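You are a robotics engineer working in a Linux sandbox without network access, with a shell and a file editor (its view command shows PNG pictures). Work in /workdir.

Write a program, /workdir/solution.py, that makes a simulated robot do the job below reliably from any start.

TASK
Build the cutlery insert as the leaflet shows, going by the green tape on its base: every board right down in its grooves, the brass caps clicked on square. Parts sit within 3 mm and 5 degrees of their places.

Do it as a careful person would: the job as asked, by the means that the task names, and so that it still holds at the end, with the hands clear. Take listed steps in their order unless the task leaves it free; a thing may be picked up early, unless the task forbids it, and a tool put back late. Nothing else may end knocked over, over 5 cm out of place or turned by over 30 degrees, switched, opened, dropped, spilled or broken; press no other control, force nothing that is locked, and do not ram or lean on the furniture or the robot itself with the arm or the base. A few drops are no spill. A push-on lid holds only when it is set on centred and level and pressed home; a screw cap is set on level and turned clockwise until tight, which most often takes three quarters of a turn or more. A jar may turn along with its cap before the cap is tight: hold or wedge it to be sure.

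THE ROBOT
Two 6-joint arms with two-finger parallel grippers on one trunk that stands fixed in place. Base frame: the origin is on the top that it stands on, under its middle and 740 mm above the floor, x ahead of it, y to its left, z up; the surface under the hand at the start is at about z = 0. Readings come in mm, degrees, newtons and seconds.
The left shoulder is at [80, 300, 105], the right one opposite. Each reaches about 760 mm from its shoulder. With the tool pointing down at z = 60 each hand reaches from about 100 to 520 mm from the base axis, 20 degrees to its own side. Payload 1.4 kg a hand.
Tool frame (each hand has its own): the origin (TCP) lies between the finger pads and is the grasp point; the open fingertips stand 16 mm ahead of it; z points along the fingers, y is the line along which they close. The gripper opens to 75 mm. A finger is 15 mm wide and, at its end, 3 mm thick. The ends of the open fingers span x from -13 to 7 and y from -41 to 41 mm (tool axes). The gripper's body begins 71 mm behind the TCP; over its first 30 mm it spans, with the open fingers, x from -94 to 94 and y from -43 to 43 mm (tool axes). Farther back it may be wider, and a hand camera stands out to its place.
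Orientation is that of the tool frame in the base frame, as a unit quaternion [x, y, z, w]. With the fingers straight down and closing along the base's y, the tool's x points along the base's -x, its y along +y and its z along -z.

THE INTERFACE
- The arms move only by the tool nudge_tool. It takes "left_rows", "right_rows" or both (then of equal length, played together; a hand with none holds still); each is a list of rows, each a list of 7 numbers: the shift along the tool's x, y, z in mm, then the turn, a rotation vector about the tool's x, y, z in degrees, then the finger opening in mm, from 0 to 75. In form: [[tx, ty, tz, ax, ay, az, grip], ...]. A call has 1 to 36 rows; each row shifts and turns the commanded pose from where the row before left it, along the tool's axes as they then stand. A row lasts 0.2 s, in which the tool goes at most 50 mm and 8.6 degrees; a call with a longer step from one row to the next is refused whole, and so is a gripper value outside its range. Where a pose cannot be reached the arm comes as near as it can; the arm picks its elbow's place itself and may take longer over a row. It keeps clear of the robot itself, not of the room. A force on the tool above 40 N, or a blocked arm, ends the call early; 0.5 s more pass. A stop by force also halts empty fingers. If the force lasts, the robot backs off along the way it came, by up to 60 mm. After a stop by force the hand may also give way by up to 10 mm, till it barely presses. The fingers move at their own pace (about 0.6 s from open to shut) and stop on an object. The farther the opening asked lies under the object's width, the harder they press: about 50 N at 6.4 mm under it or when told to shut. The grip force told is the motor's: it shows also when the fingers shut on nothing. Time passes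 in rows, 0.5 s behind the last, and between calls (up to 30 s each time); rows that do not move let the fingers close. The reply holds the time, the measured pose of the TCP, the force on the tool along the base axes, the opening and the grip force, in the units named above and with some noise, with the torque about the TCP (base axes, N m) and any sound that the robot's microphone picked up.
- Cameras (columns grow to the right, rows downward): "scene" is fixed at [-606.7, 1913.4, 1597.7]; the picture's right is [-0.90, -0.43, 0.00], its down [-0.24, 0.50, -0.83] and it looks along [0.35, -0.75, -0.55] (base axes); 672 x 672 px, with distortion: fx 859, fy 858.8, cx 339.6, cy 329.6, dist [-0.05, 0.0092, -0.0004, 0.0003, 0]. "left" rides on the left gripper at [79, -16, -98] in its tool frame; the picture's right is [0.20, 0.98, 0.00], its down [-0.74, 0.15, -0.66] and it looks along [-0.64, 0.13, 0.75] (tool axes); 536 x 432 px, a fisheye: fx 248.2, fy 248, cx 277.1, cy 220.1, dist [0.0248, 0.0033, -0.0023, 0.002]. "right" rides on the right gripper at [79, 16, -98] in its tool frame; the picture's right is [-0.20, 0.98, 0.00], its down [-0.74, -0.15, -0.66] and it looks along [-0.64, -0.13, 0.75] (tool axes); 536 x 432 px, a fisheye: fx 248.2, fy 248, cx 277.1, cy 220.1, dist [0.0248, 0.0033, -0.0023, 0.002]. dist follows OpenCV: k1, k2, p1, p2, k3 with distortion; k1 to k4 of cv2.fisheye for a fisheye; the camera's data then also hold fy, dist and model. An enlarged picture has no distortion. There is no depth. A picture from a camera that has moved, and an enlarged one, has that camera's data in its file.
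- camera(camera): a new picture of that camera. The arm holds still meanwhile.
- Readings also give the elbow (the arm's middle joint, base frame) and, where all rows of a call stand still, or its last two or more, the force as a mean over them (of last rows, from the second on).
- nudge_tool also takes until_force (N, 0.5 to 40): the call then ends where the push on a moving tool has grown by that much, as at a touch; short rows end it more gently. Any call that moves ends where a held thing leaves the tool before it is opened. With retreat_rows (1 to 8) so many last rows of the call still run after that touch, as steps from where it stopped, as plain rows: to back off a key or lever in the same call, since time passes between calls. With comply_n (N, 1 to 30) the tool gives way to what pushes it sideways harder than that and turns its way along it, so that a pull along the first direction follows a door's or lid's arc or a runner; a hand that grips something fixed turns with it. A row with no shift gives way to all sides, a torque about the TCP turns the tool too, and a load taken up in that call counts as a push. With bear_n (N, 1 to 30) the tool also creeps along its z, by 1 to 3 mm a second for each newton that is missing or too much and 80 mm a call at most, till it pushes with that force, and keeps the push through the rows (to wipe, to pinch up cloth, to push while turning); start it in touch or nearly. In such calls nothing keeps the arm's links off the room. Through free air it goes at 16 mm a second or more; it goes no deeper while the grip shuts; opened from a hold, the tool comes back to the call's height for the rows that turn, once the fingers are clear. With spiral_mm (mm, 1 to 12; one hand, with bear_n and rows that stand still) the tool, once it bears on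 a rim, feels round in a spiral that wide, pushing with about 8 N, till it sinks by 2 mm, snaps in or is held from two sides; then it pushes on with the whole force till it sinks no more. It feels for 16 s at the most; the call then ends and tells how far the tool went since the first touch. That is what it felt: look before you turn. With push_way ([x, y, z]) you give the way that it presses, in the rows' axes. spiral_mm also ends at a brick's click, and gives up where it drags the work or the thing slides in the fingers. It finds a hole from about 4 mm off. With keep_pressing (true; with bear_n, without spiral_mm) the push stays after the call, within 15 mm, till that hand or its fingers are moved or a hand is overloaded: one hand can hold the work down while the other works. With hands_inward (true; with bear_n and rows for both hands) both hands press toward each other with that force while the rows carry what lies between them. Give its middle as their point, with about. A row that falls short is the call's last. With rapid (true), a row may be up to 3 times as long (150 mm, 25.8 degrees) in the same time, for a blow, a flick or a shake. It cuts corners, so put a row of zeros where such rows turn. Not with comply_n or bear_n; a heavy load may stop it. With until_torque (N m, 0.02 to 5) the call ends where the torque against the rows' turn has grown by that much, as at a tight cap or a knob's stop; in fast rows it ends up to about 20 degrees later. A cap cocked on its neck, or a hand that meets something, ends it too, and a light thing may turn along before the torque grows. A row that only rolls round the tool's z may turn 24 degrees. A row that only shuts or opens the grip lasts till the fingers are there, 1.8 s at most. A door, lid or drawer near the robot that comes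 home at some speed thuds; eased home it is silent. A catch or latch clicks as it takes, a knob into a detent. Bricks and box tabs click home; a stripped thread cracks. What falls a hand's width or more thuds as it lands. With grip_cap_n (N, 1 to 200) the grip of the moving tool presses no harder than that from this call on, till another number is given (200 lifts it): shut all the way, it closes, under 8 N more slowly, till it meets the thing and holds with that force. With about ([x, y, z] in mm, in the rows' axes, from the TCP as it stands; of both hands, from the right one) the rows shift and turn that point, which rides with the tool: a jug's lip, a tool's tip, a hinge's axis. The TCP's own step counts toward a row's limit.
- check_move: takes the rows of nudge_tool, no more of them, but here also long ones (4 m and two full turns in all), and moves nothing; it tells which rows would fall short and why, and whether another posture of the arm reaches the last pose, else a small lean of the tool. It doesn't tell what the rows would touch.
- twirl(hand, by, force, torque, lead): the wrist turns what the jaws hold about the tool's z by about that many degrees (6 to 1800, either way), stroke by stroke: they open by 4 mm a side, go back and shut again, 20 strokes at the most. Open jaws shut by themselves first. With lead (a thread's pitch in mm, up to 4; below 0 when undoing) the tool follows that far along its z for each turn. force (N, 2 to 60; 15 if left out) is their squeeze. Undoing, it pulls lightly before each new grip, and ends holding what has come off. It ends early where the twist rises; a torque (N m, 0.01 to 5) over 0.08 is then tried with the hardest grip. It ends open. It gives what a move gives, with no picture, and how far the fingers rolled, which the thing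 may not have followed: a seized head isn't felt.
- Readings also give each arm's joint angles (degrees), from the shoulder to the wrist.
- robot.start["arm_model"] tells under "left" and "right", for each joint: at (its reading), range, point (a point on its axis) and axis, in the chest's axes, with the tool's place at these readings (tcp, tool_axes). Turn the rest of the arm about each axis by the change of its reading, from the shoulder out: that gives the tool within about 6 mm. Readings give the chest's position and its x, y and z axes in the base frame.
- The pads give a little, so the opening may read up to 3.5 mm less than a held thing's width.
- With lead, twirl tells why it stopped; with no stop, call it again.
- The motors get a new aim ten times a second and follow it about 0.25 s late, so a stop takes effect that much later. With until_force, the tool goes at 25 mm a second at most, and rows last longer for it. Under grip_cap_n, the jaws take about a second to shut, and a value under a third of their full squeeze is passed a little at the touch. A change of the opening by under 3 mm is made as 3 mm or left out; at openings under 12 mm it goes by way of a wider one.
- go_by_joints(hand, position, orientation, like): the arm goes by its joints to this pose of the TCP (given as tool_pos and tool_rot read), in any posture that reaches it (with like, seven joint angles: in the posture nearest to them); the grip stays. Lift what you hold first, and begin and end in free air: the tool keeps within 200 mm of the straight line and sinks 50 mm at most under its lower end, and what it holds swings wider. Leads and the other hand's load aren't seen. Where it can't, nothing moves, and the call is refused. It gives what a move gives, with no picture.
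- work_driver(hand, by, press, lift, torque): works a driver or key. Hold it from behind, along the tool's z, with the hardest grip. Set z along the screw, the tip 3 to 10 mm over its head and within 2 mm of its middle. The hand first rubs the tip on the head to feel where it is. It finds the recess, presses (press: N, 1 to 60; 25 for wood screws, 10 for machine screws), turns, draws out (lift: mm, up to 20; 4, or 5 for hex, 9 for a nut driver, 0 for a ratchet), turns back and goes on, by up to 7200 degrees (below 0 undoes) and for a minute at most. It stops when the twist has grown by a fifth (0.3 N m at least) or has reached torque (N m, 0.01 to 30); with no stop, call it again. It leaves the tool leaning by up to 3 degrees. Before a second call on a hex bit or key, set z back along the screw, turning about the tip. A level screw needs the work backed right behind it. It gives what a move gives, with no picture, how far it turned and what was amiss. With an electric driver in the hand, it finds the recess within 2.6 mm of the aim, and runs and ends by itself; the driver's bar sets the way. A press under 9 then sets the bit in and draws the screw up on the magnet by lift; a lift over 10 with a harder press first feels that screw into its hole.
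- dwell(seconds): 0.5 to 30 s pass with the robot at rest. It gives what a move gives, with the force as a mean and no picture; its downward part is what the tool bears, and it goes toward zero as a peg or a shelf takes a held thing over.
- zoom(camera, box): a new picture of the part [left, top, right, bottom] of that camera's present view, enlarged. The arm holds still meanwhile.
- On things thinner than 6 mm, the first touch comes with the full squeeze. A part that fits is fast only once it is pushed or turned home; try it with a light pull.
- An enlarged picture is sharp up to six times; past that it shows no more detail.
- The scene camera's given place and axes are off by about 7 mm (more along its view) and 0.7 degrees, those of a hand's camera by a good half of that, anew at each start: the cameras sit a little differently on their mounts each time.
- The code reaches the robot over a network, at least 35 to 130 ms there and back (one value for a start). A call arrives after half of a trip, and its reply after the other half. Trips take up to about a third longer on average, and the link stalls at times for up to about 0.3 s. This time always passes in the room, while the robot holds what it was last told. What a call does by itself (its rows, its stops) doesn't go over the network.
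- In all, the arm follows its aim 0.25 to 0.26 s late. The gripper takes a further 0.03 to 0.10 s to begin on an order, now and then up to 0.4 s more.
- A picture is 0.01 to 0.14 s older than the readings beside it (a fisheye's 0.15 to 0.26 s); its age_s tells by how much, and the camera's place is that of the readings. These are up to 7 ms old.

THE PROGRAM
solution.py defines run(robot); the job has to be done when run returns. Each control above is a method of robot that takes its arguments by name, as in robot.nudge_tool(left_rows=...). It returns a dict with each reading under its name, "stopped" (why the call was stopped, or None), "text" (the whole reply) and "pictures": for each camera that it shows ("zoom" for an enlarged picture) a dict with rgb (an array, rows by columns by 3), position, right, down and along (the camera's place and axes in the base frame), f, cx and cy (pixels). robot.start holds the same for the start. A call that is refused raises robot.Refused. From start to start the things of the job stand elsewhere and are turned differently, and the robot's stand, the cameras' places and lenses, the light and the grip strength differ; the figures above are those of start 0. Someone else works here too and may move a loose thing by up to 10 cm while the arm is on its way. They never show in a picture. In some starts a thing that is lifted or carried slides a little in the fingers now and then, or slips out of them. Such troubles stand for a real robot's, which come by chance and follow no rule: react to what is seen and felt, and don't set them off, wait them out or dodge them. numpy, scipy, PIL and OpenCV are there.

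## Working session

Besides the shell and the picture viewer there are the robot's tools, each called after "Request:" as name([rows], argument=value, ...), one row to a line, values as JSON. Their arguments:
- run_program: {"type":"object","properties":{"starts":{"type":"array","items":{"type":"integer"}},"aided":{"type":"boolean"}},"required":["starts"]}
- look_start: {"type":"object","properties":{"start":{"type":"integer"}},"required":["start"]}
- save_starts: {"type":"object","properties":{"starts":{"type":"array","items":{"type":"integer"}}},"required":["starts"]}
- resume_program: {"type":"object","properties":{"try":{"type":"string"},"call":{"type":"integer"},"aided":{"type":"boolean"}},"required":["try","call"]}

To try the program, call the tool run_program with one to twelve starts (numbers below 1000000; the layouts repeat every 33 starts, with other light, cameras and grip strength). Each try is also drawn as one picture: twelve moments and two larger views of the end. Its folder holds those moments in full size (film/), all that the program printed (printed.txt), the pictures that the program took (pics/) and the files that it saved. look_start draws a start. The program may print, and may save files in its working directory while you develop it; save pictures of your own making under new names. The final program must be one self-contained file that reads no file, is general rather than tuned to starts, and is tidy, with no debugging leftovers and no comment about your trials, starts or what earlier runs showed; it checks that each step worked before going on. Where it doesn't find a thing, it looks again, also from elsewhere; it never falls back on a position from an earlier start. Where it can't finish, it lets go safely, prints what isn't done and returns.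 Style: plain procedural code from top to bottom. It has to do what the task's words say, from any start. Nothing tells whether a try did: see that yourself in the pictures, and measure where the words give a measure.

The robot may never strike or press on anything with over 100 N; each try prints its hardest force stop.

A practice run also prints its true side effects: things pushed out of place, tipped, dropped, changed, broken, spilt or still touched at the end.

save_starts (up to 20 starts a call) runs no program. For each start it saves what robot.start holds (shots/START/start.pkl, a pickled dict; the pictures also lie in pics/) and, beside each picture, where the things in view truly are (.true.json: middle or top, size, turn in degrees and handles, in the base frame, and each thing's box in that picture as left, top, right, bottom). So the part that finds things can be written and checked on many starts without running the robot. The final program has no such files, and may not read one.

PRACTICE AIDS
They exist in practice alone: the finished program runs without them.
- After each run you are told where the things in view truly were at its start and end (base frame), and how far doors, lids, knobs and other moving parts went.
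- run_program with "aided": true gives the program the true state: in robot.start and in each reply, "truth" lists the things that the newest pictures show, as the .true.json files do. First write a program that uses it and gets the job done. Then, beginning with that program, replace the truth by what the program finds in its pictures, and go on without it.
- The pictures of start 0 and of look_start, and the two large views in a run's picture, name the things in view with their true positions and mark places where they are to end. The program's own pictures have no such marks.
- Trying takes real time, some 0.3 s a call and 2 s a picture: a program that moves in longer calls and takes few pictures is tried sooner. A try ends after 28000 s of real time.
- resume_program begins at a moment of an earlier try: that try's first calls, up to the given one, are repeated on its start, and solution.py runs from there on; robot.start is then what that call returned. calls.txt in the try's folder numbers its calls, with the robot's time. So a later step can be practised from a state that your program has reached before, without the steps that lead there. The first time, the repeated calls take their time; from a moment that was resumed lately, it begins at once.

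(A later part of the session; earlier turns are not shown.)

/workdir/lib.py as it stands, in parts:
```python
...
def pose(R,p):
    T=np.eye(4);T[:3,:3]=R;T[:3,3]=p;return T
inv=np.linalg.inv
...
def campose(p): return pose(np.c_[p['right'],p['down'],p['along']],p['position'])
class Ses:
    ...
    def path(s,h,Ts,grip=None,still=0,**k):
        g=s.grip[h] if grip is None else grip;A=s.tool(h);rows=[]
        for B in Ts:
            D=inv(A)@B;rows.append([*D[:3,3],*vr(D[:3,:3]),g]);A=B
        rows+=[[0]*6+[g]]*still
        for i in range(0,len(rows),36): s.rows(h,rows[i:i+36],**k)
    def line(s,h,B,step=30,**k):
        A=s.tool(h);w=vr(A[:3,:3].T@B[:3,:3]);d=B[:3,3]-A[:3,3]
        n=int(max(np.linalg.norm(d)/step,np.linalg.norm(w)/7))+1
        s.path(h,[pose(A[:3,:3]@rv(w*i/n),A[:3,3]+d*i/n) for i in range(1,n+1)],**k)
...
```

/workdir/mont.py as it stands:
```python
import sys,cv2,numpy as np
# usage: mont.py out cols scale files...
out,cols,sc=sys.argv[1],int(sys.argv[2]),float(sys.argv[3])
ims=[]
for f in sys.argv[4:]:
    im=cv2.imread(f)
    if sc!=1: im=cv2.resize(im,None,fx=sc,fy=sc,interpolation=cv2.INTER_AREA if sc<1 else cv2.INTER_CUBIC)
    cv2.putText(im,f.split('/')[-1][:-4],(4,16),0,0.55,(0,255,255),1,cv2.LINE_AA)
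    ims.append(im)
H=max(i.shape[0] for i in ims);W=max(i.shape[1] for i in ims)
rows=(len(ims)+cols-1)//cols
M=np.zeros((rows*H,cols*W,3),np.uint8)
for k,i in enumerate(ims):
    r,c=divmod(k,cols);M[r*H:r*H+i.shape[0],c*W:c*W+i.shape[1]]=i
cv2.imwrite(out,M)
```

Request:
run_program(starts=[2])

```text
start 2: the program crashed; ended at 51 s after 40 calls; force stops 0; side effects: none; picture: runs/006_start2/film.png
truly, at the start (base frame, mm): long oak wall middle [365.0, 312.0, 29.0], turned 0.0 degrees; short oak wall middle [320.0, 398.0, 29.0], turned 0.0 degrees; long oak wall middle [365.0, 355.0, 29.0], turned 0.0 degrees; short oak wall middle [320.0, 441.0, 29.0], turned 0.0 degrees; walnut divider middle [320.0, 484.0, 27.0], turned 0.0 degrees; walnut divider middle [320.0, -212.0, 27.0], turned 0.0 degrees; walnut divider middle [320.0, -255.0, 27.0], turned 0.0 degrees; beech slat middle [210.0, -345.0, 27.0], turned -90.0 degrees; beech slat middle [254.0, -345.0, 27.0], turned -90.0 degrees; beech slat middle [298.0, -345.0, 27.0], turned -90.0 degrees; beech slat middle [342.0, -345.0, 27.0], turned -90.0 degrees; beech slat middle [386.0, -345.0, 27.0], turned -90.0 degrees; beech slat middle [430.0, -345.0, 27.0], turned -90.0 degrees; beech slat middle [474.0, -345.0, 27.0], turned -90.0 degrees; brass corner cap middle [618.0, 404.0, 6.0], turned -142.0 degrees; brass corner cap middle [431.0, 535.0, 6.0], turned -57.0 degrees
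truly, at the end (base frame, mm): long oak wall middle [365.0, 312.0, 29.0], turned 0.0 degrees; short oak wall middle [320.0, 398.0, 29.0], turned 0.0 degrees; long oak wall middle [365.0, 355.0, 29.0], turned 0.0 degrees; short oak wall middle [320.0, 441.0, 29.0], turned 0.0 degrees; walnut divider middle [320.0, 484.0, 27.0], turned 0.0 degrees; walnut divider middle [320.0, -212.0, 27.0], turned 0.0 degrees; walnut divider middle [320.0, -255.0, 27.0], turned 0.0 degrees; beech slat middle [210.0, -345.0, 27.0], turned -90.0 degrees; beech slat middle [254.0, -345.0, 27.0], turned -90.0 degrees; beech slat middle [298.0, -345.0, 27.0], turned -90.0 degrees; beech slat middle [342.0, -345.0, 27.0], turned -90.0 degrees; beech slat middle [386.0, -345.0, 27.0], turned -90.0 degrees; beech slat middle [430.0, -345.0, 27.0], turned -90.0 degrees; beech slat middle [474.0, -345.0, 27.0], turned -90.0 degrees; brass corner cap middle [618.0, 404.0, 6.0], turned -142.0 degrees; brass corner cap middle [431.0, 535.0, 6.0], turned -57.0 degrees
75.0
49.9
30.1
12.0
6.1
0.0
75.0
49.9
30.1
12.0
6.1
0.0
Traceback (most recent call last):
  File "solution.py", line 19, in run
    at('right',down([400,0,150],0,10),False)
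    ~~^^^^^^^^^^^^^^^^^^^^^^^^^^^^^^^^^^^^^^
  File "solution.py", line 6, in at
    S.joint(h,T,still=2);S.line(h,T,still=2)
    ~~~~~~~^^^^^^^^^^^^^
  File "/workdir/lib.py", line 56, in joint
    a=ik(h,s.tool(h));b=ik(h,B);assert margin(h,B)>0,(b,)
                                       ^^^^^^^^^^^^^
AssertionError: (None,)
```

```bash
cd /workdir; sed -i "s/down(\[400,0,150\],0,10)/down([330,-60,150],0,15)/" solution.py; F=($(ls runs/006_start2/pics/*zoom.png)); python3 mont.py /tmp/a.png 3 1 ${F[6]} ${F[8]} ${F[9]} ${F[11]} ${F[12]} ${F[13]}
```

```text
(no output)
```

View /tmp/a.png

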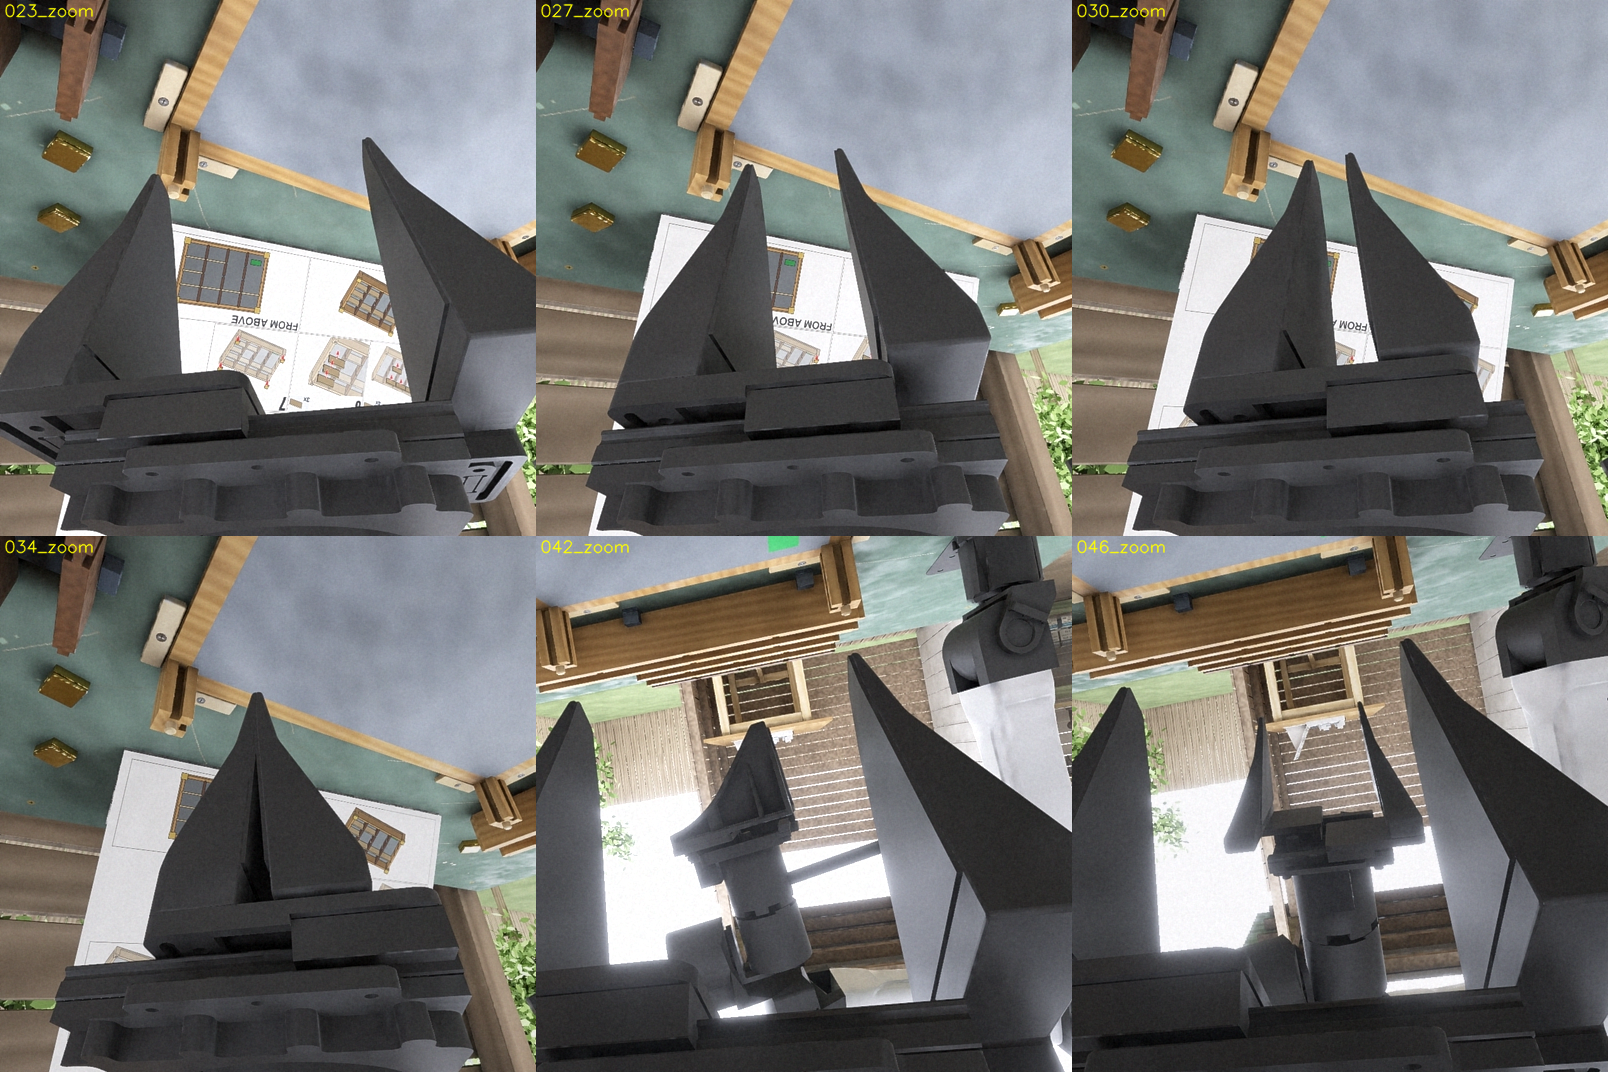

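Request:
run_program(starts=[2])

```text
start 2: the program ran to its end; ended at 237 s after 179 calls; force stops 0; side effects: none; picture: runs/007_start2/film.png
truly, at the start (base frame, mm): long oak wall middle [365.0, 312.0, 29.0], turned 0.0 degrees; short oak wall middle [320.0, 398.0, 29.0], turned 0.0 degrees; long oak wall middle [365.0, 355.0, 29.0], turned 0.0 degrees; short oak wall middle [320.0, 441.0, 29.0], turned 0.0 degrees; walnut divider middle [320.0, 484.0, 27.0], turned 0.0 degrees; walnut divider middle [320.0, -212.0, 27.0], turned 0.0 degrees; walnut divider middle [320.0, -255.0, 27.0], turned 0.0 degrees; beech slat middle [210.0, -345.0, 27.0], turned -90.0 degrees; beech slat middle [254.0, -345.0, 27.0], turned -90.0 degrees; beech slat middle [298.0, -345.0, 27.0], turned -90.0 degrees; beech slat middle [342.0, -345.0, 27.0], turned -90.0 degrees; beech slat middle [386.0, -345.0, 27.0], turned -90.0 degrees; beech slat middle [430.0, -345.0, 27.0], turned -90.0 degrees; beech slat middle [474.0, -345.0, 27.0], turned -90.0 degrees; brass corner cap middle [618.0, 404.0, 6.0], turned -142.0 degrees; brass corner cap middle [431.0, 535.0, 6.0], turned -57.0 degrees
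truly, at the end (base frame, mm): long oak wall middle [365.0, 312.0, 29.0], turned 0.0 degrees; short oak wall middle [320.0, 398.0, 29.0], turned 0.0 degrees; long oak wall middle [365.0, 355.0, 29.0], turned 0.0 degrees; short oak wall middle [320.0, 441.0, 29.0], turned 0.0 degrees; walnut divider middle [320.0, 484.0, 27.0], turned 0.0 degrees; walnut divider middle [320.0, -212.0, 27.0], turned 0.0 degrees; walnut divider middle [320.0, -255.0, 27.0], turned 0.0 degrees; beech slat middle [210.0, -345.0, 27.0], turned -90.0 degrees; beech slat middle [254.0, -345.0, 27.0], turned -90.0 degrees; beech slat middle [298.0, -345.0, 27.0], turned -90.0 degrees; beech slat middle [342.0, -345.0, 27.0], turned -90.0 degrees; beech slat middle [386.0, -345.0, 27.0], turned -90.0 degrees; beech slat middle [430.0, -345.0, 27.0], turned -90.0 degrees; beech slat middle [474.0, -345.0, 27.0], turned -90.0 degrees; brass corner cap middle [618.0, 404.0, 6.0], turned -142.0 degrees; brass corner cap middle [431.0, 535.0, 6.0], turned -57.0 degrees
75.0
49.9
30.1
12.0
6.1
0.0
75.0
49.9
30.1
12.0
6.1
0.0
```

```bash
cd /workdir; cat > vis.py <<'E'
from lib import *
from scipy import ndimage
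MAT,FELT,OAK,WALNUT,BEECH,BRASS,TAPE,RACK=range(8)
COL=np.log(np.array([[108,138,130],[155,165,192],[222,175,112],[135,88,70],[235,215,182],[190,155,50],[55,170,85],[70,82,108]],float))
G0=dict(px=128,py=188,ph=12,gw=3.5,gd=6,z0=8,zf=8.4,zt=60,fx=120,fy=180,ox=140,oy=200,tx=-85,ty=145,tw=12,tl=22,gp=60,gq=94,ww=3.5,wd=4,tg=6,td=4,pr=5,pz=68)
def box(x0,x1,y0,y1,z0,z1,m,edges=1): return [min(x0,x1),min(y0,y1),z0,max(x0,x1),max(y0,y1),z1,m,edges]
def base_boxes(g):
    g=type('G',(),g);B=[box(-g.ox,g.ox,-g.oy,g.oy,0,g.z0,OAK),box(-g.fx,g.fx,-g.fy,g.fy,g.z0-1,g.zf,FELT),box(g.tx-g.tw,g.tx+g.tw,g.ty-g.tl,g.ty+g.tl,g.z0,g.zf+.1,TAPE)]
    for s in (1,-1):
        for t in (1,-1):
            def b(x0,x1,y0,y1): B.append(box(s*(g.px+x0),s*(g.px+x1),t*(g.py+y0),t*(g.py+y1),g.z0,g.zt,OAK))
            h,w,d=g.ph,g.gw,g.gd-g.ph
            b(w,h,-h,h);b(-h,h,w,h);b(d,h,d,h);b(-h,-w,-h,-w)
    return np.array(B)
def board_boxes(kind,g):
    g=type('G',(),g)
    L,H,m,pitch,tg={'long':(363,50,OAK,g.gq,g.tg),'short':(243,50,OAK,g.gp,g.tg),'div':(251,46,WALNUT,g.gp,g.td),'slat':(89,46,BEECH,0,0)}[kind]
    if kind=='slat': return np.array([box(-44.5,44.5,-3,3,-40,0,m),box(-43,43,-1.5,1.5,-46,-40,m,0)])
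    e=L/2-tg;xs=[-e,-pitch-g.ww,-pitch+g.ww,-g.ww,g.ww,pitch-g.ww,pitch+g.ww,e]
    B=[box(xs[i],xs[i+1],-6,6,-H,0,m) for i in range(0,8,2)]
    B+=[box(xs[i],xs[i+1],-6+(g.wd if kind=='div' else 0),6-g.wd,-H,0,m) for i in range(1,7,2)]
    B+=[box(s*e,s*L/2,-3,3,-H+6,0,m) for s in (1,-1)]
    return np.array(B)
def slab(o,d,B):
    with np.errstate(divide='ignore',invalid='ignore'):
        a=(B[None,:,0:3]-o)/d[:,None];b=(B[None,:,3:6]-o)/d[:,None]
    lo=np.minimum(a,b);t=lo.max(2);return np.where((t<=np.maximum(a,b).min(2))&(t>0),t,np.inf),lo
def cast(eye,d,things):
    depth=np.where(d[:,2]<0,-eye[2]/np.minimum(d[:,2],-1e-9),1e6);col=np.tile(COL[MAT],(len(d),1));who=np.full(len(d),-1)
    for k,(T,B) in enumerate(things):
        o=T[:3,:3].T@(eye-T[:3,3]);e=d@T[:3,:3]
        i=np.flatnonzero(slab(o,e,np.r_[B[:,:3].min(0),B[:,3:6].max(0)][None])[0][:,0]<depth)
        if not len(i): continue
        t,lo=slab(o,e[i],B);j=t.argmin(1);n=np.arange(len(i));t=t[n,j];ax=lo[n,j].argmax(1);ok=t<depth[i]
        i,j,ax=i[ok],j[ok],ax[ok];depth[i]=t[ok];who[i]=k
        col[i]=COL[B[j,6].astype(int)]-0.35*(1-np.abs(T[2,ax]))[:,None]
    return depth,col,who
EDG=[(a,i,j) for a in range(3) for i in (0,1) for j in (0,1)]
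def edge_ids(B,step):
    out=[]
    for k,b in enumerate(B):
        if not b[7]: continue
        for e,(a,i,j) in enumerate(EDG):
            L=b[3+a]-b[a]
            if L<2: continue
            n=max(int(L/step),1);f=np.zeros((n,5));f[:,a]=(np.arange(n)+.5)/n;f[:,(a+1)%3]=i;f[:,(a+2)%3]=j;f[:,3]=k;f[:,4]=a;out.append(f)
    return np.vstack(out)
def edge_pts(B,ids):
    b=B[ids[:,3].astype(int)];return b[:,:3]+ids[:,:3]*(b[:,3:6]-b[:,:3])
def proj(p,C,P):
    c=(P-C[:3,3])@C[:3,:3];return c[:,:2]/np.maximum(c[:,2:],1e-3)*p['f']+[p['cx'],p['cy']]
def rays(p,C,u): return np.c_[(u-[p['cx'],p['cy']])/p['f'],np.ones(len(u))]@C[:3,:3].T
FEAT=np.array([[.5/3,.5/3,.5/3],[1,-1,0],[0,-1,1]])
def samples(p,C,things,which,step=3,mask=None):
    out=[]
    for k in which:
        T,B=things[k];ids=edge_ids(B,step);P=edge_pts(B,ids)@T[:3,:3].T+T[:3,3];D=T[:3,:3].T[ids[:,4].astype(int)]
        out.append(np.c_[P,D,ids,np.full(len(P),k)])
    A=np.vstack(out);u=proj(p,C,A[:,:3]);n=p['rgb'].shape[0]
    ok=(u>6).all(1)&(u<n-7).all(1);A,u=A[ok],u[ok]
    if mask is not None:
        ok=mask[u[:,1].astype(int),u[:,0].astype(int)]==0;A,u=A[ok],u[ok]
    z=(A[:,:3]-C[:3,3])@C[:3,2];ok=cast(C[:3,3],rays(p,C,u),things)[0]>z-.3;A,u=A[ok],u[ok]
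    t=proj(p,C,A[:,:3]+A[:,3:6])-u;t/=np.linalg.norm(t,axis=1)[:,None]+1e-9;nrm=t[:,::-1]*[-1,1]
    e=(cast(C[:3,3],rays(p,C,u+1.5*nrm),things)[1]-cast(C[:3,3],rays(p,C,u-1.5*nrm),things)[1])@FEAT.T
    ok=np.linalg.norm(e,axis=1)>.1
    return A[ok],u[ok],nrm[ok],e[ok]
def match(p,u,nrm,e,reach):
    im=cv2.GaussianBlur(p['rgb'].astype(np.float32),(0,0),.8+reach/25)+8
    s=np.arange(-reach-2,reach+3);tan=nrm[:,::-1]*[1,-1];prof=0
    for k in (-2,0,2):
        g=(u+k*tan)[:,None]+s[None,:,None]*nrm[:,None];prof=prof+cv2.remap(im,g.astype(np.float32),None,cv2.INTER_LINEAR,borderMode=cv2.BORDER_REPLICATE)
    w=(e/np.linalg.norm(e,axis=1)[:,None])@FEAT
    r=np.einsum('nkc,nc->nk',(prof[:,2:]-prof[:,:-2])/prof.mean(1)[:,None],w);s=s[1:-1]
    peak=(r[:,1:-1]>=r[:,2:])&(r[:,1:-1]>=r[:,:-2]);j=(r[:,1:-1]*peak*(1-.5*np.abs(s[1:-1])/reach)).argmax(1)+1;n=np.arange(len(u))
    a,b,c=r[n,j-1],r[n,j],r[n,j+1];off=s[j]+.5*(a-c)/np.minimum(a-2*b+c,-1e-6)
    return np.clip(off,-reach,reach),np.where(peak[n,j-1],np.clip(b,0,None),0)
def draw(p,C,things,which=None,mask=None,step=1.5,sc=2):
    im=cv2.resize(p['rgb'][:,:,::-1],None,fx=sc,fy=sc,interpolation=cv2.INTER_CUBIC)
    A,u,nrm,e=samples(p,C,things,range(len(things)) if which is None else which,step,mask)
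    for x in u: cv2.circle(im,tuple(np.round(((x+.5)*sc-.5)*8).astype(int)),6,(255,0,255),-1,cv2.LINE_AA,3)
    return im
E
cat > /tmp/m.py <<'E'
import sys;sys.path.insert(0,'/workdir')
from vis import *
L=pickle.load(open('runs/007_start2/log.pkl','rb'))
for p in L[:12]: print(p['hand'],p['opening'],p['f'],p['cx'],p['cy'],(inv(p['tool'])@campose(p))[:3,3])
th=[(pose(np.eye(3),[325,43,0]),base_boxes(G0))]
ims=[cv2.resize(L[14]['rgb'][:,:,::-1],(536,536))]+[draw(p,campose(p),th,sc=1) for p in (L[15],L[16],L[17],L[38],L[39])]
cv2.imwrite('/tmp/a.png',np.vstack([np.hstack(ims[:3]),np.hstack(ims[3:])]))
E
python3 /tmp/m.py
```

```text
left 75.0 379.3 260.9 213.8 [ 77.55 -16.12 -98.48]
left 49.9 379.3 260.9 213.8 [ 77.55 -16.12 -98.48]
left 30.1 379.3 260.9 213.8 [ 77.55 -16.12 -98.48]
left 12.0 379.3 260.9 213.8 [ 77.53 -16.12 -98.58]
left 6.1 379.3 260.9 213.8 [ 77.55 -16.12 -98.48]
left 0.0 379.3 260.9 213.8 [ 77.74 -16.18 -98.32]
right 75.0 379.3 260.9 213.8 [ 79.23  16.09 -97.63]
right 49.9 379.3 260.9 213.8 [ 79.2   16.12 -97.62]
right 30.1 379.3 260.9 213.8 [ 79.25  16.4  -97.53]
right 12.0 379.3 260.9 213.8 [ 79.03  16.06 -97.66]
right 6.1 379.3 260.9 213.8 [ 79.09  15.97 -97.73]
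right 0.0 379.3 260.9 213.8 [ 79.05  16.11 -97.51]
```

View /tmp/a.png

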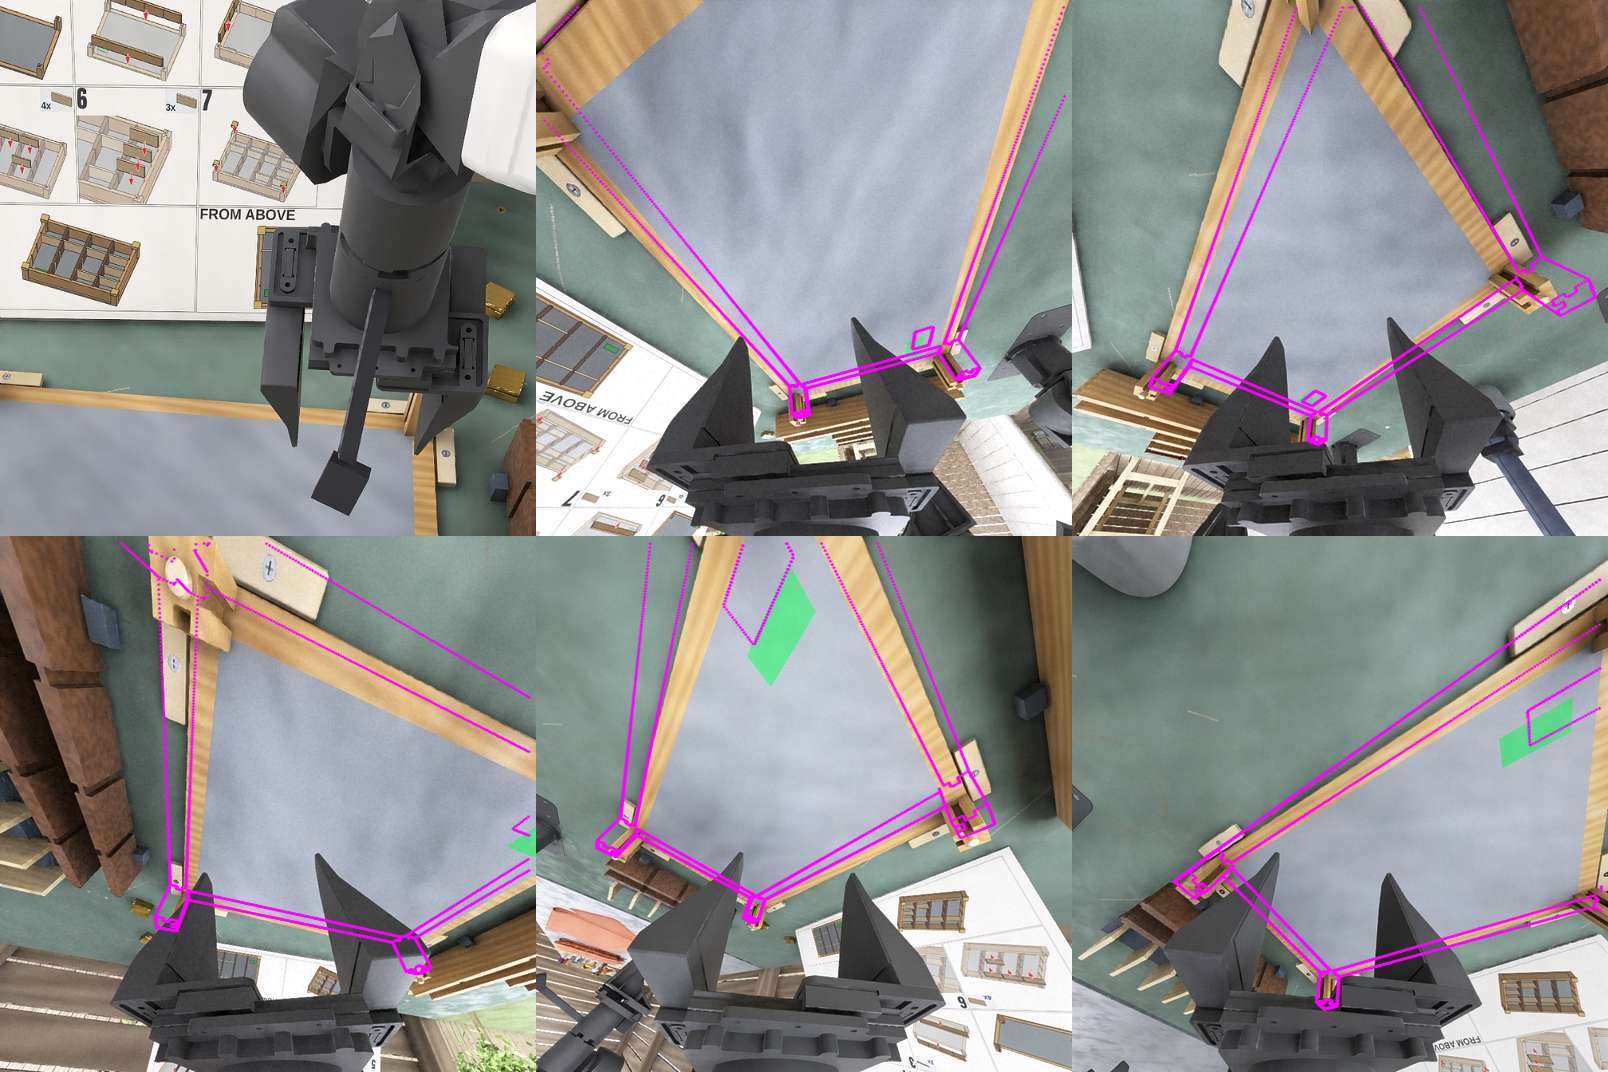

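```bash
cd /workdir; cat > /tmp/m.py <<'E'
import sys;sys.path.insert(0,'/workdir')
from vis import *
L=pickle.load(open('runs/007_start2/log.pkl','rb'))
ims=[]
for i in (0,2,4,6,8,10):
    p=L[i];im=(np.clip(p['rgb'][100:460,:,::-1]/110.,0,1)**.8*255).astype(np.uint8)
    im=np.ascontiguousarray(im)
    for x in range(0,536,50): cv2.line(im,(x,0),(x,6),(0,0,255));cv2.putText(im,str(x),(x,18),0,.35,(0,0,255))
    for y in range(100,460,50): cv2.line(im,(0,y-100),(6,y-100),(0,0,255));cv2.putText(im,str(y),(8,y-96),0,.35,(0,0,255))
    ims.append(im)
cv2.imwrite('/tmp/a.png',np.vstack([np.hstack(ims[:3]),np.hstack(ims[3:])]))
def tri(obs,s):
    A=[];b=[]
    for i,u,v in obs:
        p=L[i];C=inv(p['tool'])@campose(p);d=rays(p,C,np.array([[u,v]],float))[0];d/=np.linalg.norm(d);M=np.eye(3)-np.outer(d,d)
        A.append(M);b.append(M@(C[:3,3]-[0,s*p['opening']/2,0]))
    return np.linalg.lstsq(np.vstack(A),np.hstack(b),rcond=None)[:2]
print(tri([(6,156,175),(8,215,166),(9,238,161)],-1),tri([(6,367,139),(8,303,150),(9,278,153)],1))
E
python3 /tmp/m.py
```

```text
(array([ 6.77, -1.21, 18.66]), array([0.26])) (array([ 6.3 ,  1.31, 19.46]), array([0.17]))
```

View /tmp/a.png

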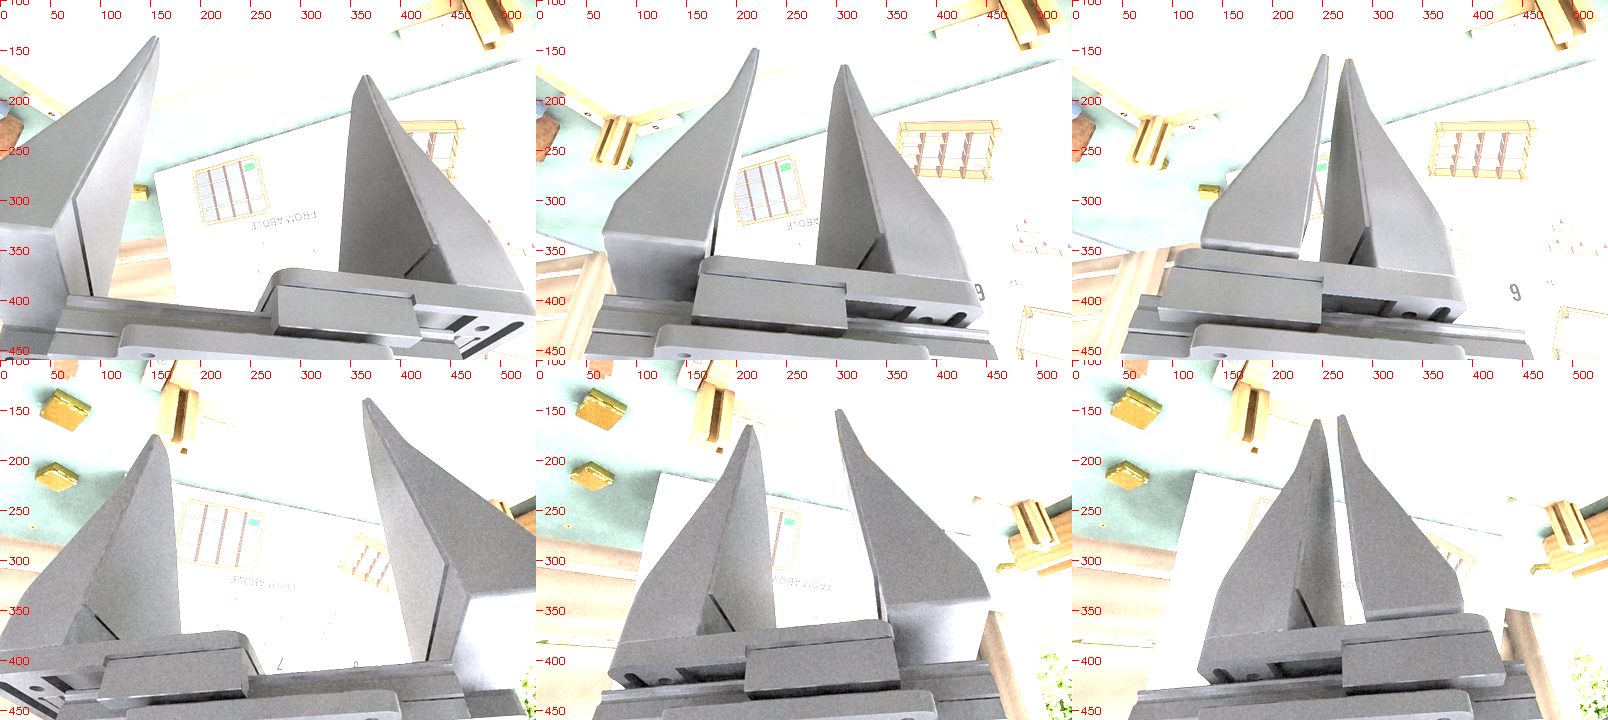

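```bash
cd /workdir; cat >> vis.py <<'E'
FINGER=np.array([(5,0,17),(5,3,17),(-6,0,17),(-6,3,17),(5,25,-44),(5,25,-58),(5,0,-58),(-75,0,-58),(-75,25,-58)],float)
BODY=np.array([(x,y,z) for x in (-80,3) for y in (-62,62) for z in (-57,-100)]+[(-16,y,-150) for y in (-30,30)],float)
def gmask(p,M,opening,grow=3):
    m=np.zeros(p['rgb'].shape[:2],np.uint8)
    for P in (FINGER+[0,opening/2,0],(FINGER+[0,opening/2,0])*[1,-1,1],BODY):
        cv2.fillConvexPoly(m,cv2.convexHull(np.clip(proj(p,M,P),-2e4,2e4).astype(np.int32)),1)
    k=int(grow*p['f']/130)+2
    return (cv2.distanceTransform(1-m,cv2.DIST_L2,3)<k).astype(np.uint8)
def twist(x): return pose(Rot.from_rotvec(x[3:]).as_matrix(),x[:3])
def jac_cam(p,C,P,nrm):
    """d(offset along normal)/d(camera twist in own frame)"""
    c=(P-C[:3,3])@C[:3,:3];g=np.c_[nrm,-(nrm*c[:,:2]).sum(1)/c[:,2]]*p['f']/c[:,2:]
    return -np.c_[g,np.cross(c,g)]
def fitcam(p,C,things,which,mask,reaches=(40,30,20,10,5,3,3),step=3,sig=(15,.05)):
    C0=C.copy();Wp=np.diag([1/sig[0]**2]*3+[1/sig[1]**2]*3)
    for reach in reaches:
        A,u,nrm,e=samples(p,C,things,which,step,mask)
        if len(u)<10: return C,0,9,None
        off,s=match(p,u,nrm,e,reach);w0=np.clip(s/.08,0,1)**2
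        J=jac_cam(p,C,A[:,:3],nrm);D=inv(C0)@C;d=np.r_[D[:3,3],np.radians(vr(D[:3,:3]))];x=np.zeros(6)
        for c in (1,.5,.3,.2,.15,.15):
            r=off-J@x;w=w0/(1+(r/(c*reach))**2)**2/(reach/1.5)**2
            H=J.T@(J*w[:,None])+Wp;x=np.linalg.solve(H,J.T@(w*off)-Wp@d)
        C=C@twist(x)
    r=off-J@x;good=(np.abs(r)<1)&(w0>.2)
    return C,good.mean(),r[good].std(),(A,u,nrm,off,w0)
E
cat > /tmp/m.py <<'E'
import sys,time;sys.path.insert(0,'/workdir')
from vis import *
L=pickle.load(open('runs/007_start2/log.pkl','rb'))
L=L[15:]+[L[0],L[6]]
g=dict(G0);g.update(tx=-88,ty=135,ox=137,oy=197,px=125,py=185,fx=118,fy=178)
T=pose(np.eye(3),[325,43,0])
Cs=[campose(p) for p in L];ms=[gmask(p,inv(p['tool'])@campose(p),75) for p in L]
keys=['px','py','ph','z0','zt','fx','fy','ox','oy','tx','ty','tw','tl','gw','gd']
for it in range(7):
    th=[(T,base_boxes(g))];H=np.eye(len(keys))*.01;b=np.zeros(len(keys));st=[]
    for i,p in enumerate(L):
        Cs[i],fr,sd,X=fitcam(p,Cs[i],th,[0],ms[i],(40,30,20,10,6) if it<2 else (8,4),step=2)
        st.append(fr)
        if X is None: continue
        A,u,nrm,off,w0=X;C=Cs[i];A,u,nrm,e=samples(p,C,th,[0],2,ms[i]);off,s=match(p,u,nrm,e,8 if it<3 else 3);w=np.clip(s/.08,0,1)**2/(1+(off/(4 if it<3 else 1))**2)**2
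        Jc=jac_cam(p,C,A[:,:3],nrm);Jg=[]
        for k in keys:
            g2=dict(g);g2[k]+=.1;g2['zf']=g2['z0']+.4;Jg.append(((proj(p,C,edge_pts(base_boxes(g2),A[:,6:11])+T[:3,3])-u)*nrm).sum(1)/.1)
        Jg=np.array(Jg).T;Hc=inv(Jc.T@(Jc*w[:,None])+np.diag([1e-3]*3+[100]*3));Jr=Jg-Jc@(Hc@(Jc.T@(Jg*w[:,None])))
        H+=Jr.T@(Jr*w[:,None]);b+=Jr.T@(w*off)
    H[keys.index('fy'),keys.index('fy')]+=1e7
    x=np.linalg.solve(H,b)
    for k,v in zip(keys,x): g[k]+=v
    g['zf']=g['z0']+.4
    print(np.round(np.mean(st),2),{k:round(float(g[k]),2) for k in keys})
print(np.round(st,2))
pickle.dump((g,Cs),open('/tmp/fit.pkl','wb'))
ims=[draw(L[i],Cs[i],th,sc=1,mask=ms[i],step=3) for i in (0,1,2,23,-1,-2)]
cv2.imwrite('/tmp/a.png',np.vstack([np.hstack(ims[:3]),np.hstack(ims[3:])]))
E
time python3 /tmp/m.py
```

```text
0.65 {'px': 125.14, 'py': 183.97, 'ph': 11.72, 'z0': 6.52, 'zt': 56.28, 'fx': 119.25, 'fy': 178.0, 'ox': 136.74, 'oy': 195.75, 'tx': -83.5, 'ty': 136.76, 'tw': 11.74, 'tl': 23.38, 'gw': 3.2, 'gd': 5.57}
0.86 {'px': 125.21, 'py': 183.87, 'ph': 11.69, 'z0': 6.34, 'zt': 55.65, 'fx': 119.32, 'fy': 178.0, 'ox': 136.78, 'oy': 195.65, 'tx': -83.14, 'ty': 137.84, 'tw': 11.71, 'tl': 24.42, 'gw': 3.23, 'gd': 5.38}
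0.87 {'px': 125.22, 'py': 183.86, 'ph': 11.69, 'z0': 6.31, 'zt': 55.53, 'fx': 119.34, 'fy': 178.0, 'ox': 136.79, 'oy': 195.64, 'tx': -83.12, 'ty': 137.84, 'tw': 11.72, 'tl': 24.43, 'gw': 3.24, 'gd': 5.3}
0.87 {'px': 125.19, 'py': 183.87, 'ph': 11.66, 'z0': 6.32, 'zt': 55.64, 'fx': 119.33, 'fy': 178.0, 'ox': 136.75, 'oy': 195.59, 'tx': -83.11, 'ty': 137.87, 'tw': 11.72, 'tl': 24.44, 'gw': 3.37, 'gd': 5.36}
0.87 {'px': 125.19, 'py': 183.89, 'ph': 11.65, 'z0': 6.34, 'zt': 55.7, 'fx': 119.33, 'fy': 178.0, 'ox': 136.74, 'oy': 195.57, 'tx': -83.11, 'ty': 137.88, 'tw': 11.72, 'tl': 24.44, 'gw': 3.41, 'gd': 5.46}
0.87 {'px': 125.19, 'py': 183.89, 'ph': 11.64, 'z0': 6.35, 'zt': 55.73, 'fx': 119.33, 'fy': 178.0, 'ox': 136.73, 'oy': 195.57, 'tx': -83.11, 'ty': 137.88, 'tw': 11.72, 'tl': 24.44, 'gw': 3.42, 'gd': 5.54}
0.87 {'px': 125.19, 'py': 183.89, 'ph': 11.64, 'z0': 6.36, 'zt': 55.73, 'fx': 119.33, 'fy': 178.0, 'ox': 136.73, 'oy': 195.57, 'tx': -83.11, 'ty': 137.88, 'tw': 11.72, 'tl': 24.44, 'gw': 3.43, 'gd': 5.58}
[0.81 0.84 0.88 0.84 0.85 0.9  0.77 0.8  0.88 0.89 0.87 0.8  0.84 0.9  0.91 0.9  0.91 0.87 0.87 0.82 0.92 0.82 0.92 0.89 0.84 1.   0.9  0.81 0.93 0.9  0.89 0.82 0.95 0.84 0.88 0.88 0.92 0.84 0.94
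 0.81 0.89 0.81 0.87 0.85 0.91 0.86]
real	0m37.516s
user	0m33.206s
sys	0m4.687s
```

View /tmp/a.png

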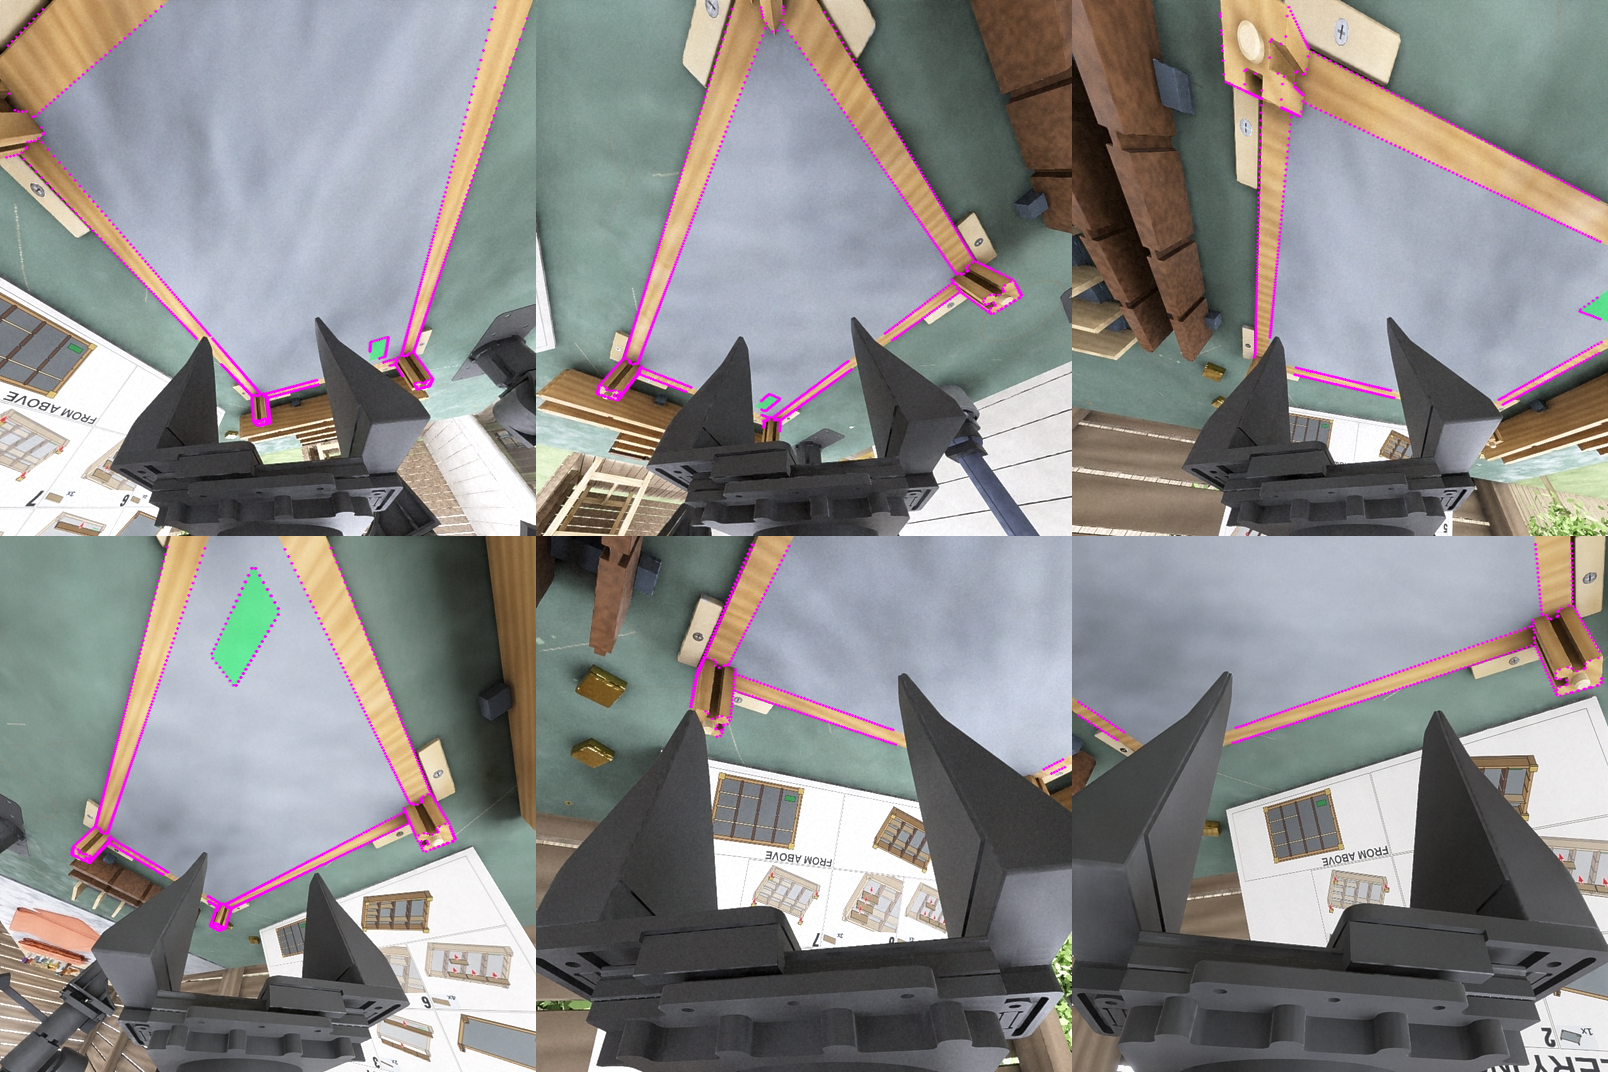

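```bash
cd /workdir; sed -i 's/^G0=.*/G0=dict(px=128,py=188,ph=12,gw=3.5,gd=6,z0=7,zf=7.2,zt=57.3,fx=122,fy=182,ox=140,oy=200,tx=-85,ty=141,tw=12,tl=25,gp=60,gq=94,ww=3.5,wd=4,tg=6,td=4,pr=5,pz=68)/' vis.py
cat > /tmp/k.py <<'E'
import sys,time;sys.path.insert(0,'/workdir')
from vis import *
from scipy.optimize import least_squares
import os
L=pickle.load(open('runs/007_start2/log.pkl','rb'));L=L[15:]
if not os.path.exists('/tmp/fit2.pkl'):
    g,Cs=pickle.load(open('/tmp/fit.pkl','rb'));th=[(pose(np.eye(3),[325,43,0]),base_boxes(G0))]
    Cs=[fitcam(p,C,th,[0],gmask(p,inv(p['tool'])@campose(p),75),(20,10,5,3,3),2,(100,1))[0] for p,C in zip(L,Cs)]
    pickle.dump(Cs,open('/tmp/fit2.pkl','wb'))
Cs=pickle.load(open('/tmp/fit2.pkl','rb'))
def axes(hand,q):
    s=SIDE[hand];Z=rv([0,0,-s*q[0]]);a=np.radians([q[1],q[1]+q[2]-13.76,q[1]+q[2]+q[3]]);o=np.array([60,300*s,105.])
    P=[o,o+Z@[20,0,0]]
    for l,x in zip([264,252.3,74],a): P.append(P[-1]+Z@[l*np.sin(x),0,l*np.cos(x)])
    P.append(P[-1]);T=fk(hand,q);y=Z[:,1];R3=Z@rv([0,np.degrees(a[2]),0])
    return np.array(P),np.array([[0,0,-s],y,y,y,-s*R3[:,0],-s*T[:3,2]]),T
def torque(hand,q):
    P,A,T=axes(hand,q);ms=[(1,1.4,(P[1]+P[2])/2),(2,1.0,(P[2]+P[3])/2),(3,.45,(P[3]+P[4])/2),(4,.4,P[4]),(5,.7,(T@[-40,0,-90,1])[:3])]
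    return np.array([sum(np.cross(c-P[j],[0,0,-m*9.81e-3])@A[j] for k,m,c in ms if k>=j) for j in range(6)])
M={h:np.mean([inv(p['tool'])@campose(p) for p in L if p['hand']==h],0) for h in SIDE}
for h in M: M[h][:3,:3]=Rot.from_matrix(M[h][:3,:3]).as_matrix()
Q=[ik(p['hand'],campose(p)@inv(M[p['hand']])) for p in L];TQ=np.array([torque(p['hand'],q) for p,q in zip(L,Q)])
print('torque range',TQ.min(0),TQ.max(0))
def res(x,mode,jq=False):
    B=pose(rv([0,0,x[2]]),[325+x[0],43+x[1],x[3]])@pose(np.eye(3),[-325,-43,0]);out=[]
    for p,C,q,t in zip(L,Cs,Q,TQ):
        h=p['hand'];y=x[4:28] if h=='left' else x[28:]
        qq=q+y[:6]+(mode>0)*y[12:18]*t+(mode>1)*y[18:24]*np.tanh(t/.05);Mh=M[h]@pose(rv(y[9:12]),y[6:9])
        D=inv(fk(h,qq))@B@C@inv(Mh)
        out.append(ik(h,B@C@inv(Mh))-qq if jq else np.r_[D[:3,3],vr(D[:3,:3])*4])
    return np.array(out)
for mode in (0,1,2):
    r=least_squares(lambda x:np.r_[res(x,mode).ravel(),x*.1],np.zeros(52));x=r.x
    print(mode,'rms',res(x,mode).std(0)/[1,1,1,4,4,4],'base',x[:4]);print(x[4:].reshape(-1,6))
print(np.c_[res(x,mode,True),TQ][::3])
E
python3 /tmp/k.py
```

```text
torque range [ 0.    3.65  4.89 -0.16 -0.23 -0.  ] [ 0.   11.55  5.74  0.68  0.15  0.  ]
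0 rms [0.63 0.81 0.87 0.18 0.21 0.16] base [7.29 8.92 0.31 6.09]
[[ 0.09 -0.01 -0.2   2.7   1.65  0.66]
 [-1.05  4.47 -4.86 -0.14  0.21 -0.56]
 [-0.   -0.   -0.   -0.   -0.    0.  ]
 [ 0.    0.   -0.   -0.   -0.   -0.  ]
 [ 0.91  0.25 -0.07  1.68  1.91  0.49]
 [ 1.6   4.07 -5.27 -0.41 -0.02  0.08]
 [ 0.    0.    0.    0.    0.    0.  ]
 [ 0.    0.    0.    0.    0.    0.  ]]
1 rms [0.58 0.73 0.86 0.16 0.18 0.16] base [6.92 8.89 0.35 3.79]
[[ 0.14 -0.48 -0.99  2.51  1.71  0.8 ]
 [-0.8   3.07 -3.4  -0.15  0.14 -0.55]
 [-0.    0.05  0.19  0.43 -0.23 -0.51]
 [-0.   -0.   -0.   -0.   -0.   -0.  ]
 [ 0.95 -0.18 -0.1   1.28  1.91  0.61]
 [ 1.29  3.23 -4.49 -0.43  0.06  0.01]
 [ 0.    0.03  0.09  0.38  0.11  3.73]
 [ 0.    0.    0.    0.    0.    0.  ]]
2 rms [0.55 0.72 0.86 0.16 0.18 0.15] base [6.94 8.85 0.34 3.69]
[[ 0.14 -0.23 -0.5   2.43  1.7   0.83]
 [-0.76  3.18 -3.54 -0.12  0.11 -0.53]
 [ 0.    0.04  0.2   0.29 -2.27 -0.01]
 [-0.   -0.23 -0.5   0.06  0.22 -0.18]
 [ 0.95 -0.09 -0.06  1.28  1.92  0.59]
 [ 1.32  3.06 -4.42 -0.42  0.03  0.03]
 [ 0.    0.03  0.09  0.27  0.9   0.08]
 [-0.   -0.09 -0.06  0.06 -0.11  1.65]]
[[-0.15  0.12 -0.39  0.22  0.07  0.01  0.   10.62  5.19  0.21  0.08 -0.  ]
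 [-0.18  0.11  0.07  0.08  0.05  0.03  0.    8.04  5.15  0.08 -0.03  0.  ]
 [ 0.32 -0.25  0.31 -0.33  0.06  0.19  0.    4.64  5.28  0.29  0.05 -0.  ]
 [ 0.1   0.31 -0.15  0.07  0.33 -0.26  0.    8.26  5.65  0.68  0.05  0.  ]
 [ 0.1  -0.35  0.23 -0.23 -0.04 -0.04  0.   10.12  5.44  0.49  0.05 -0.  ]
 [ 0.12 -0.22  0.25 -0.26  0.01 -0.06  0.   10.66  5.18  0.55  0.03 -0.  ]
 [-0.08 -0.28  0.98 -0.5   0.18 -0.03  0.   11.55  5.16  0.4  -0.05 -0.  ]
 [ 0.22  0.23 -0.05 -0.03  0.25  0.29  0.    5.92  5.21  0.2   0.02  0.  ]
 [-0.05  0.17 -0.06 -0.05  0.27  0.19  0.    9.14  4.95 -0.11  0.06 -0.  ]
 [ 0.05 -0.06  0.2  -0.04  0.38  0.1   0.    8.53  5.26  0.29  0.04 -0.  ]
 [ 0.17  0.21 -0.14  0.03  0.1   0.16  0.    8.02  5.06 -0.    0.06 -0.  ]
 [ 0.07 -0.15  0.13 -0.14 -0.18 -0.02  0.    4.53  5.43  0.36  0.09 -0.  ]
 [ 0.07  0.1  -0.14  0.18  0.02  0.19  0.    8.89  5.18  0.25 -0.13  0.  ]
 [ 0.29  0.23 -0.1   0.08  0.39  0.1   0.    3.65  5.72  0.67 -0.    0.  ]
 [-0.17 -0.22  0.26 -0.18 -0.44 -0.17  0.    5.1   5.07  0.03  0.11 -0.  ]]
```

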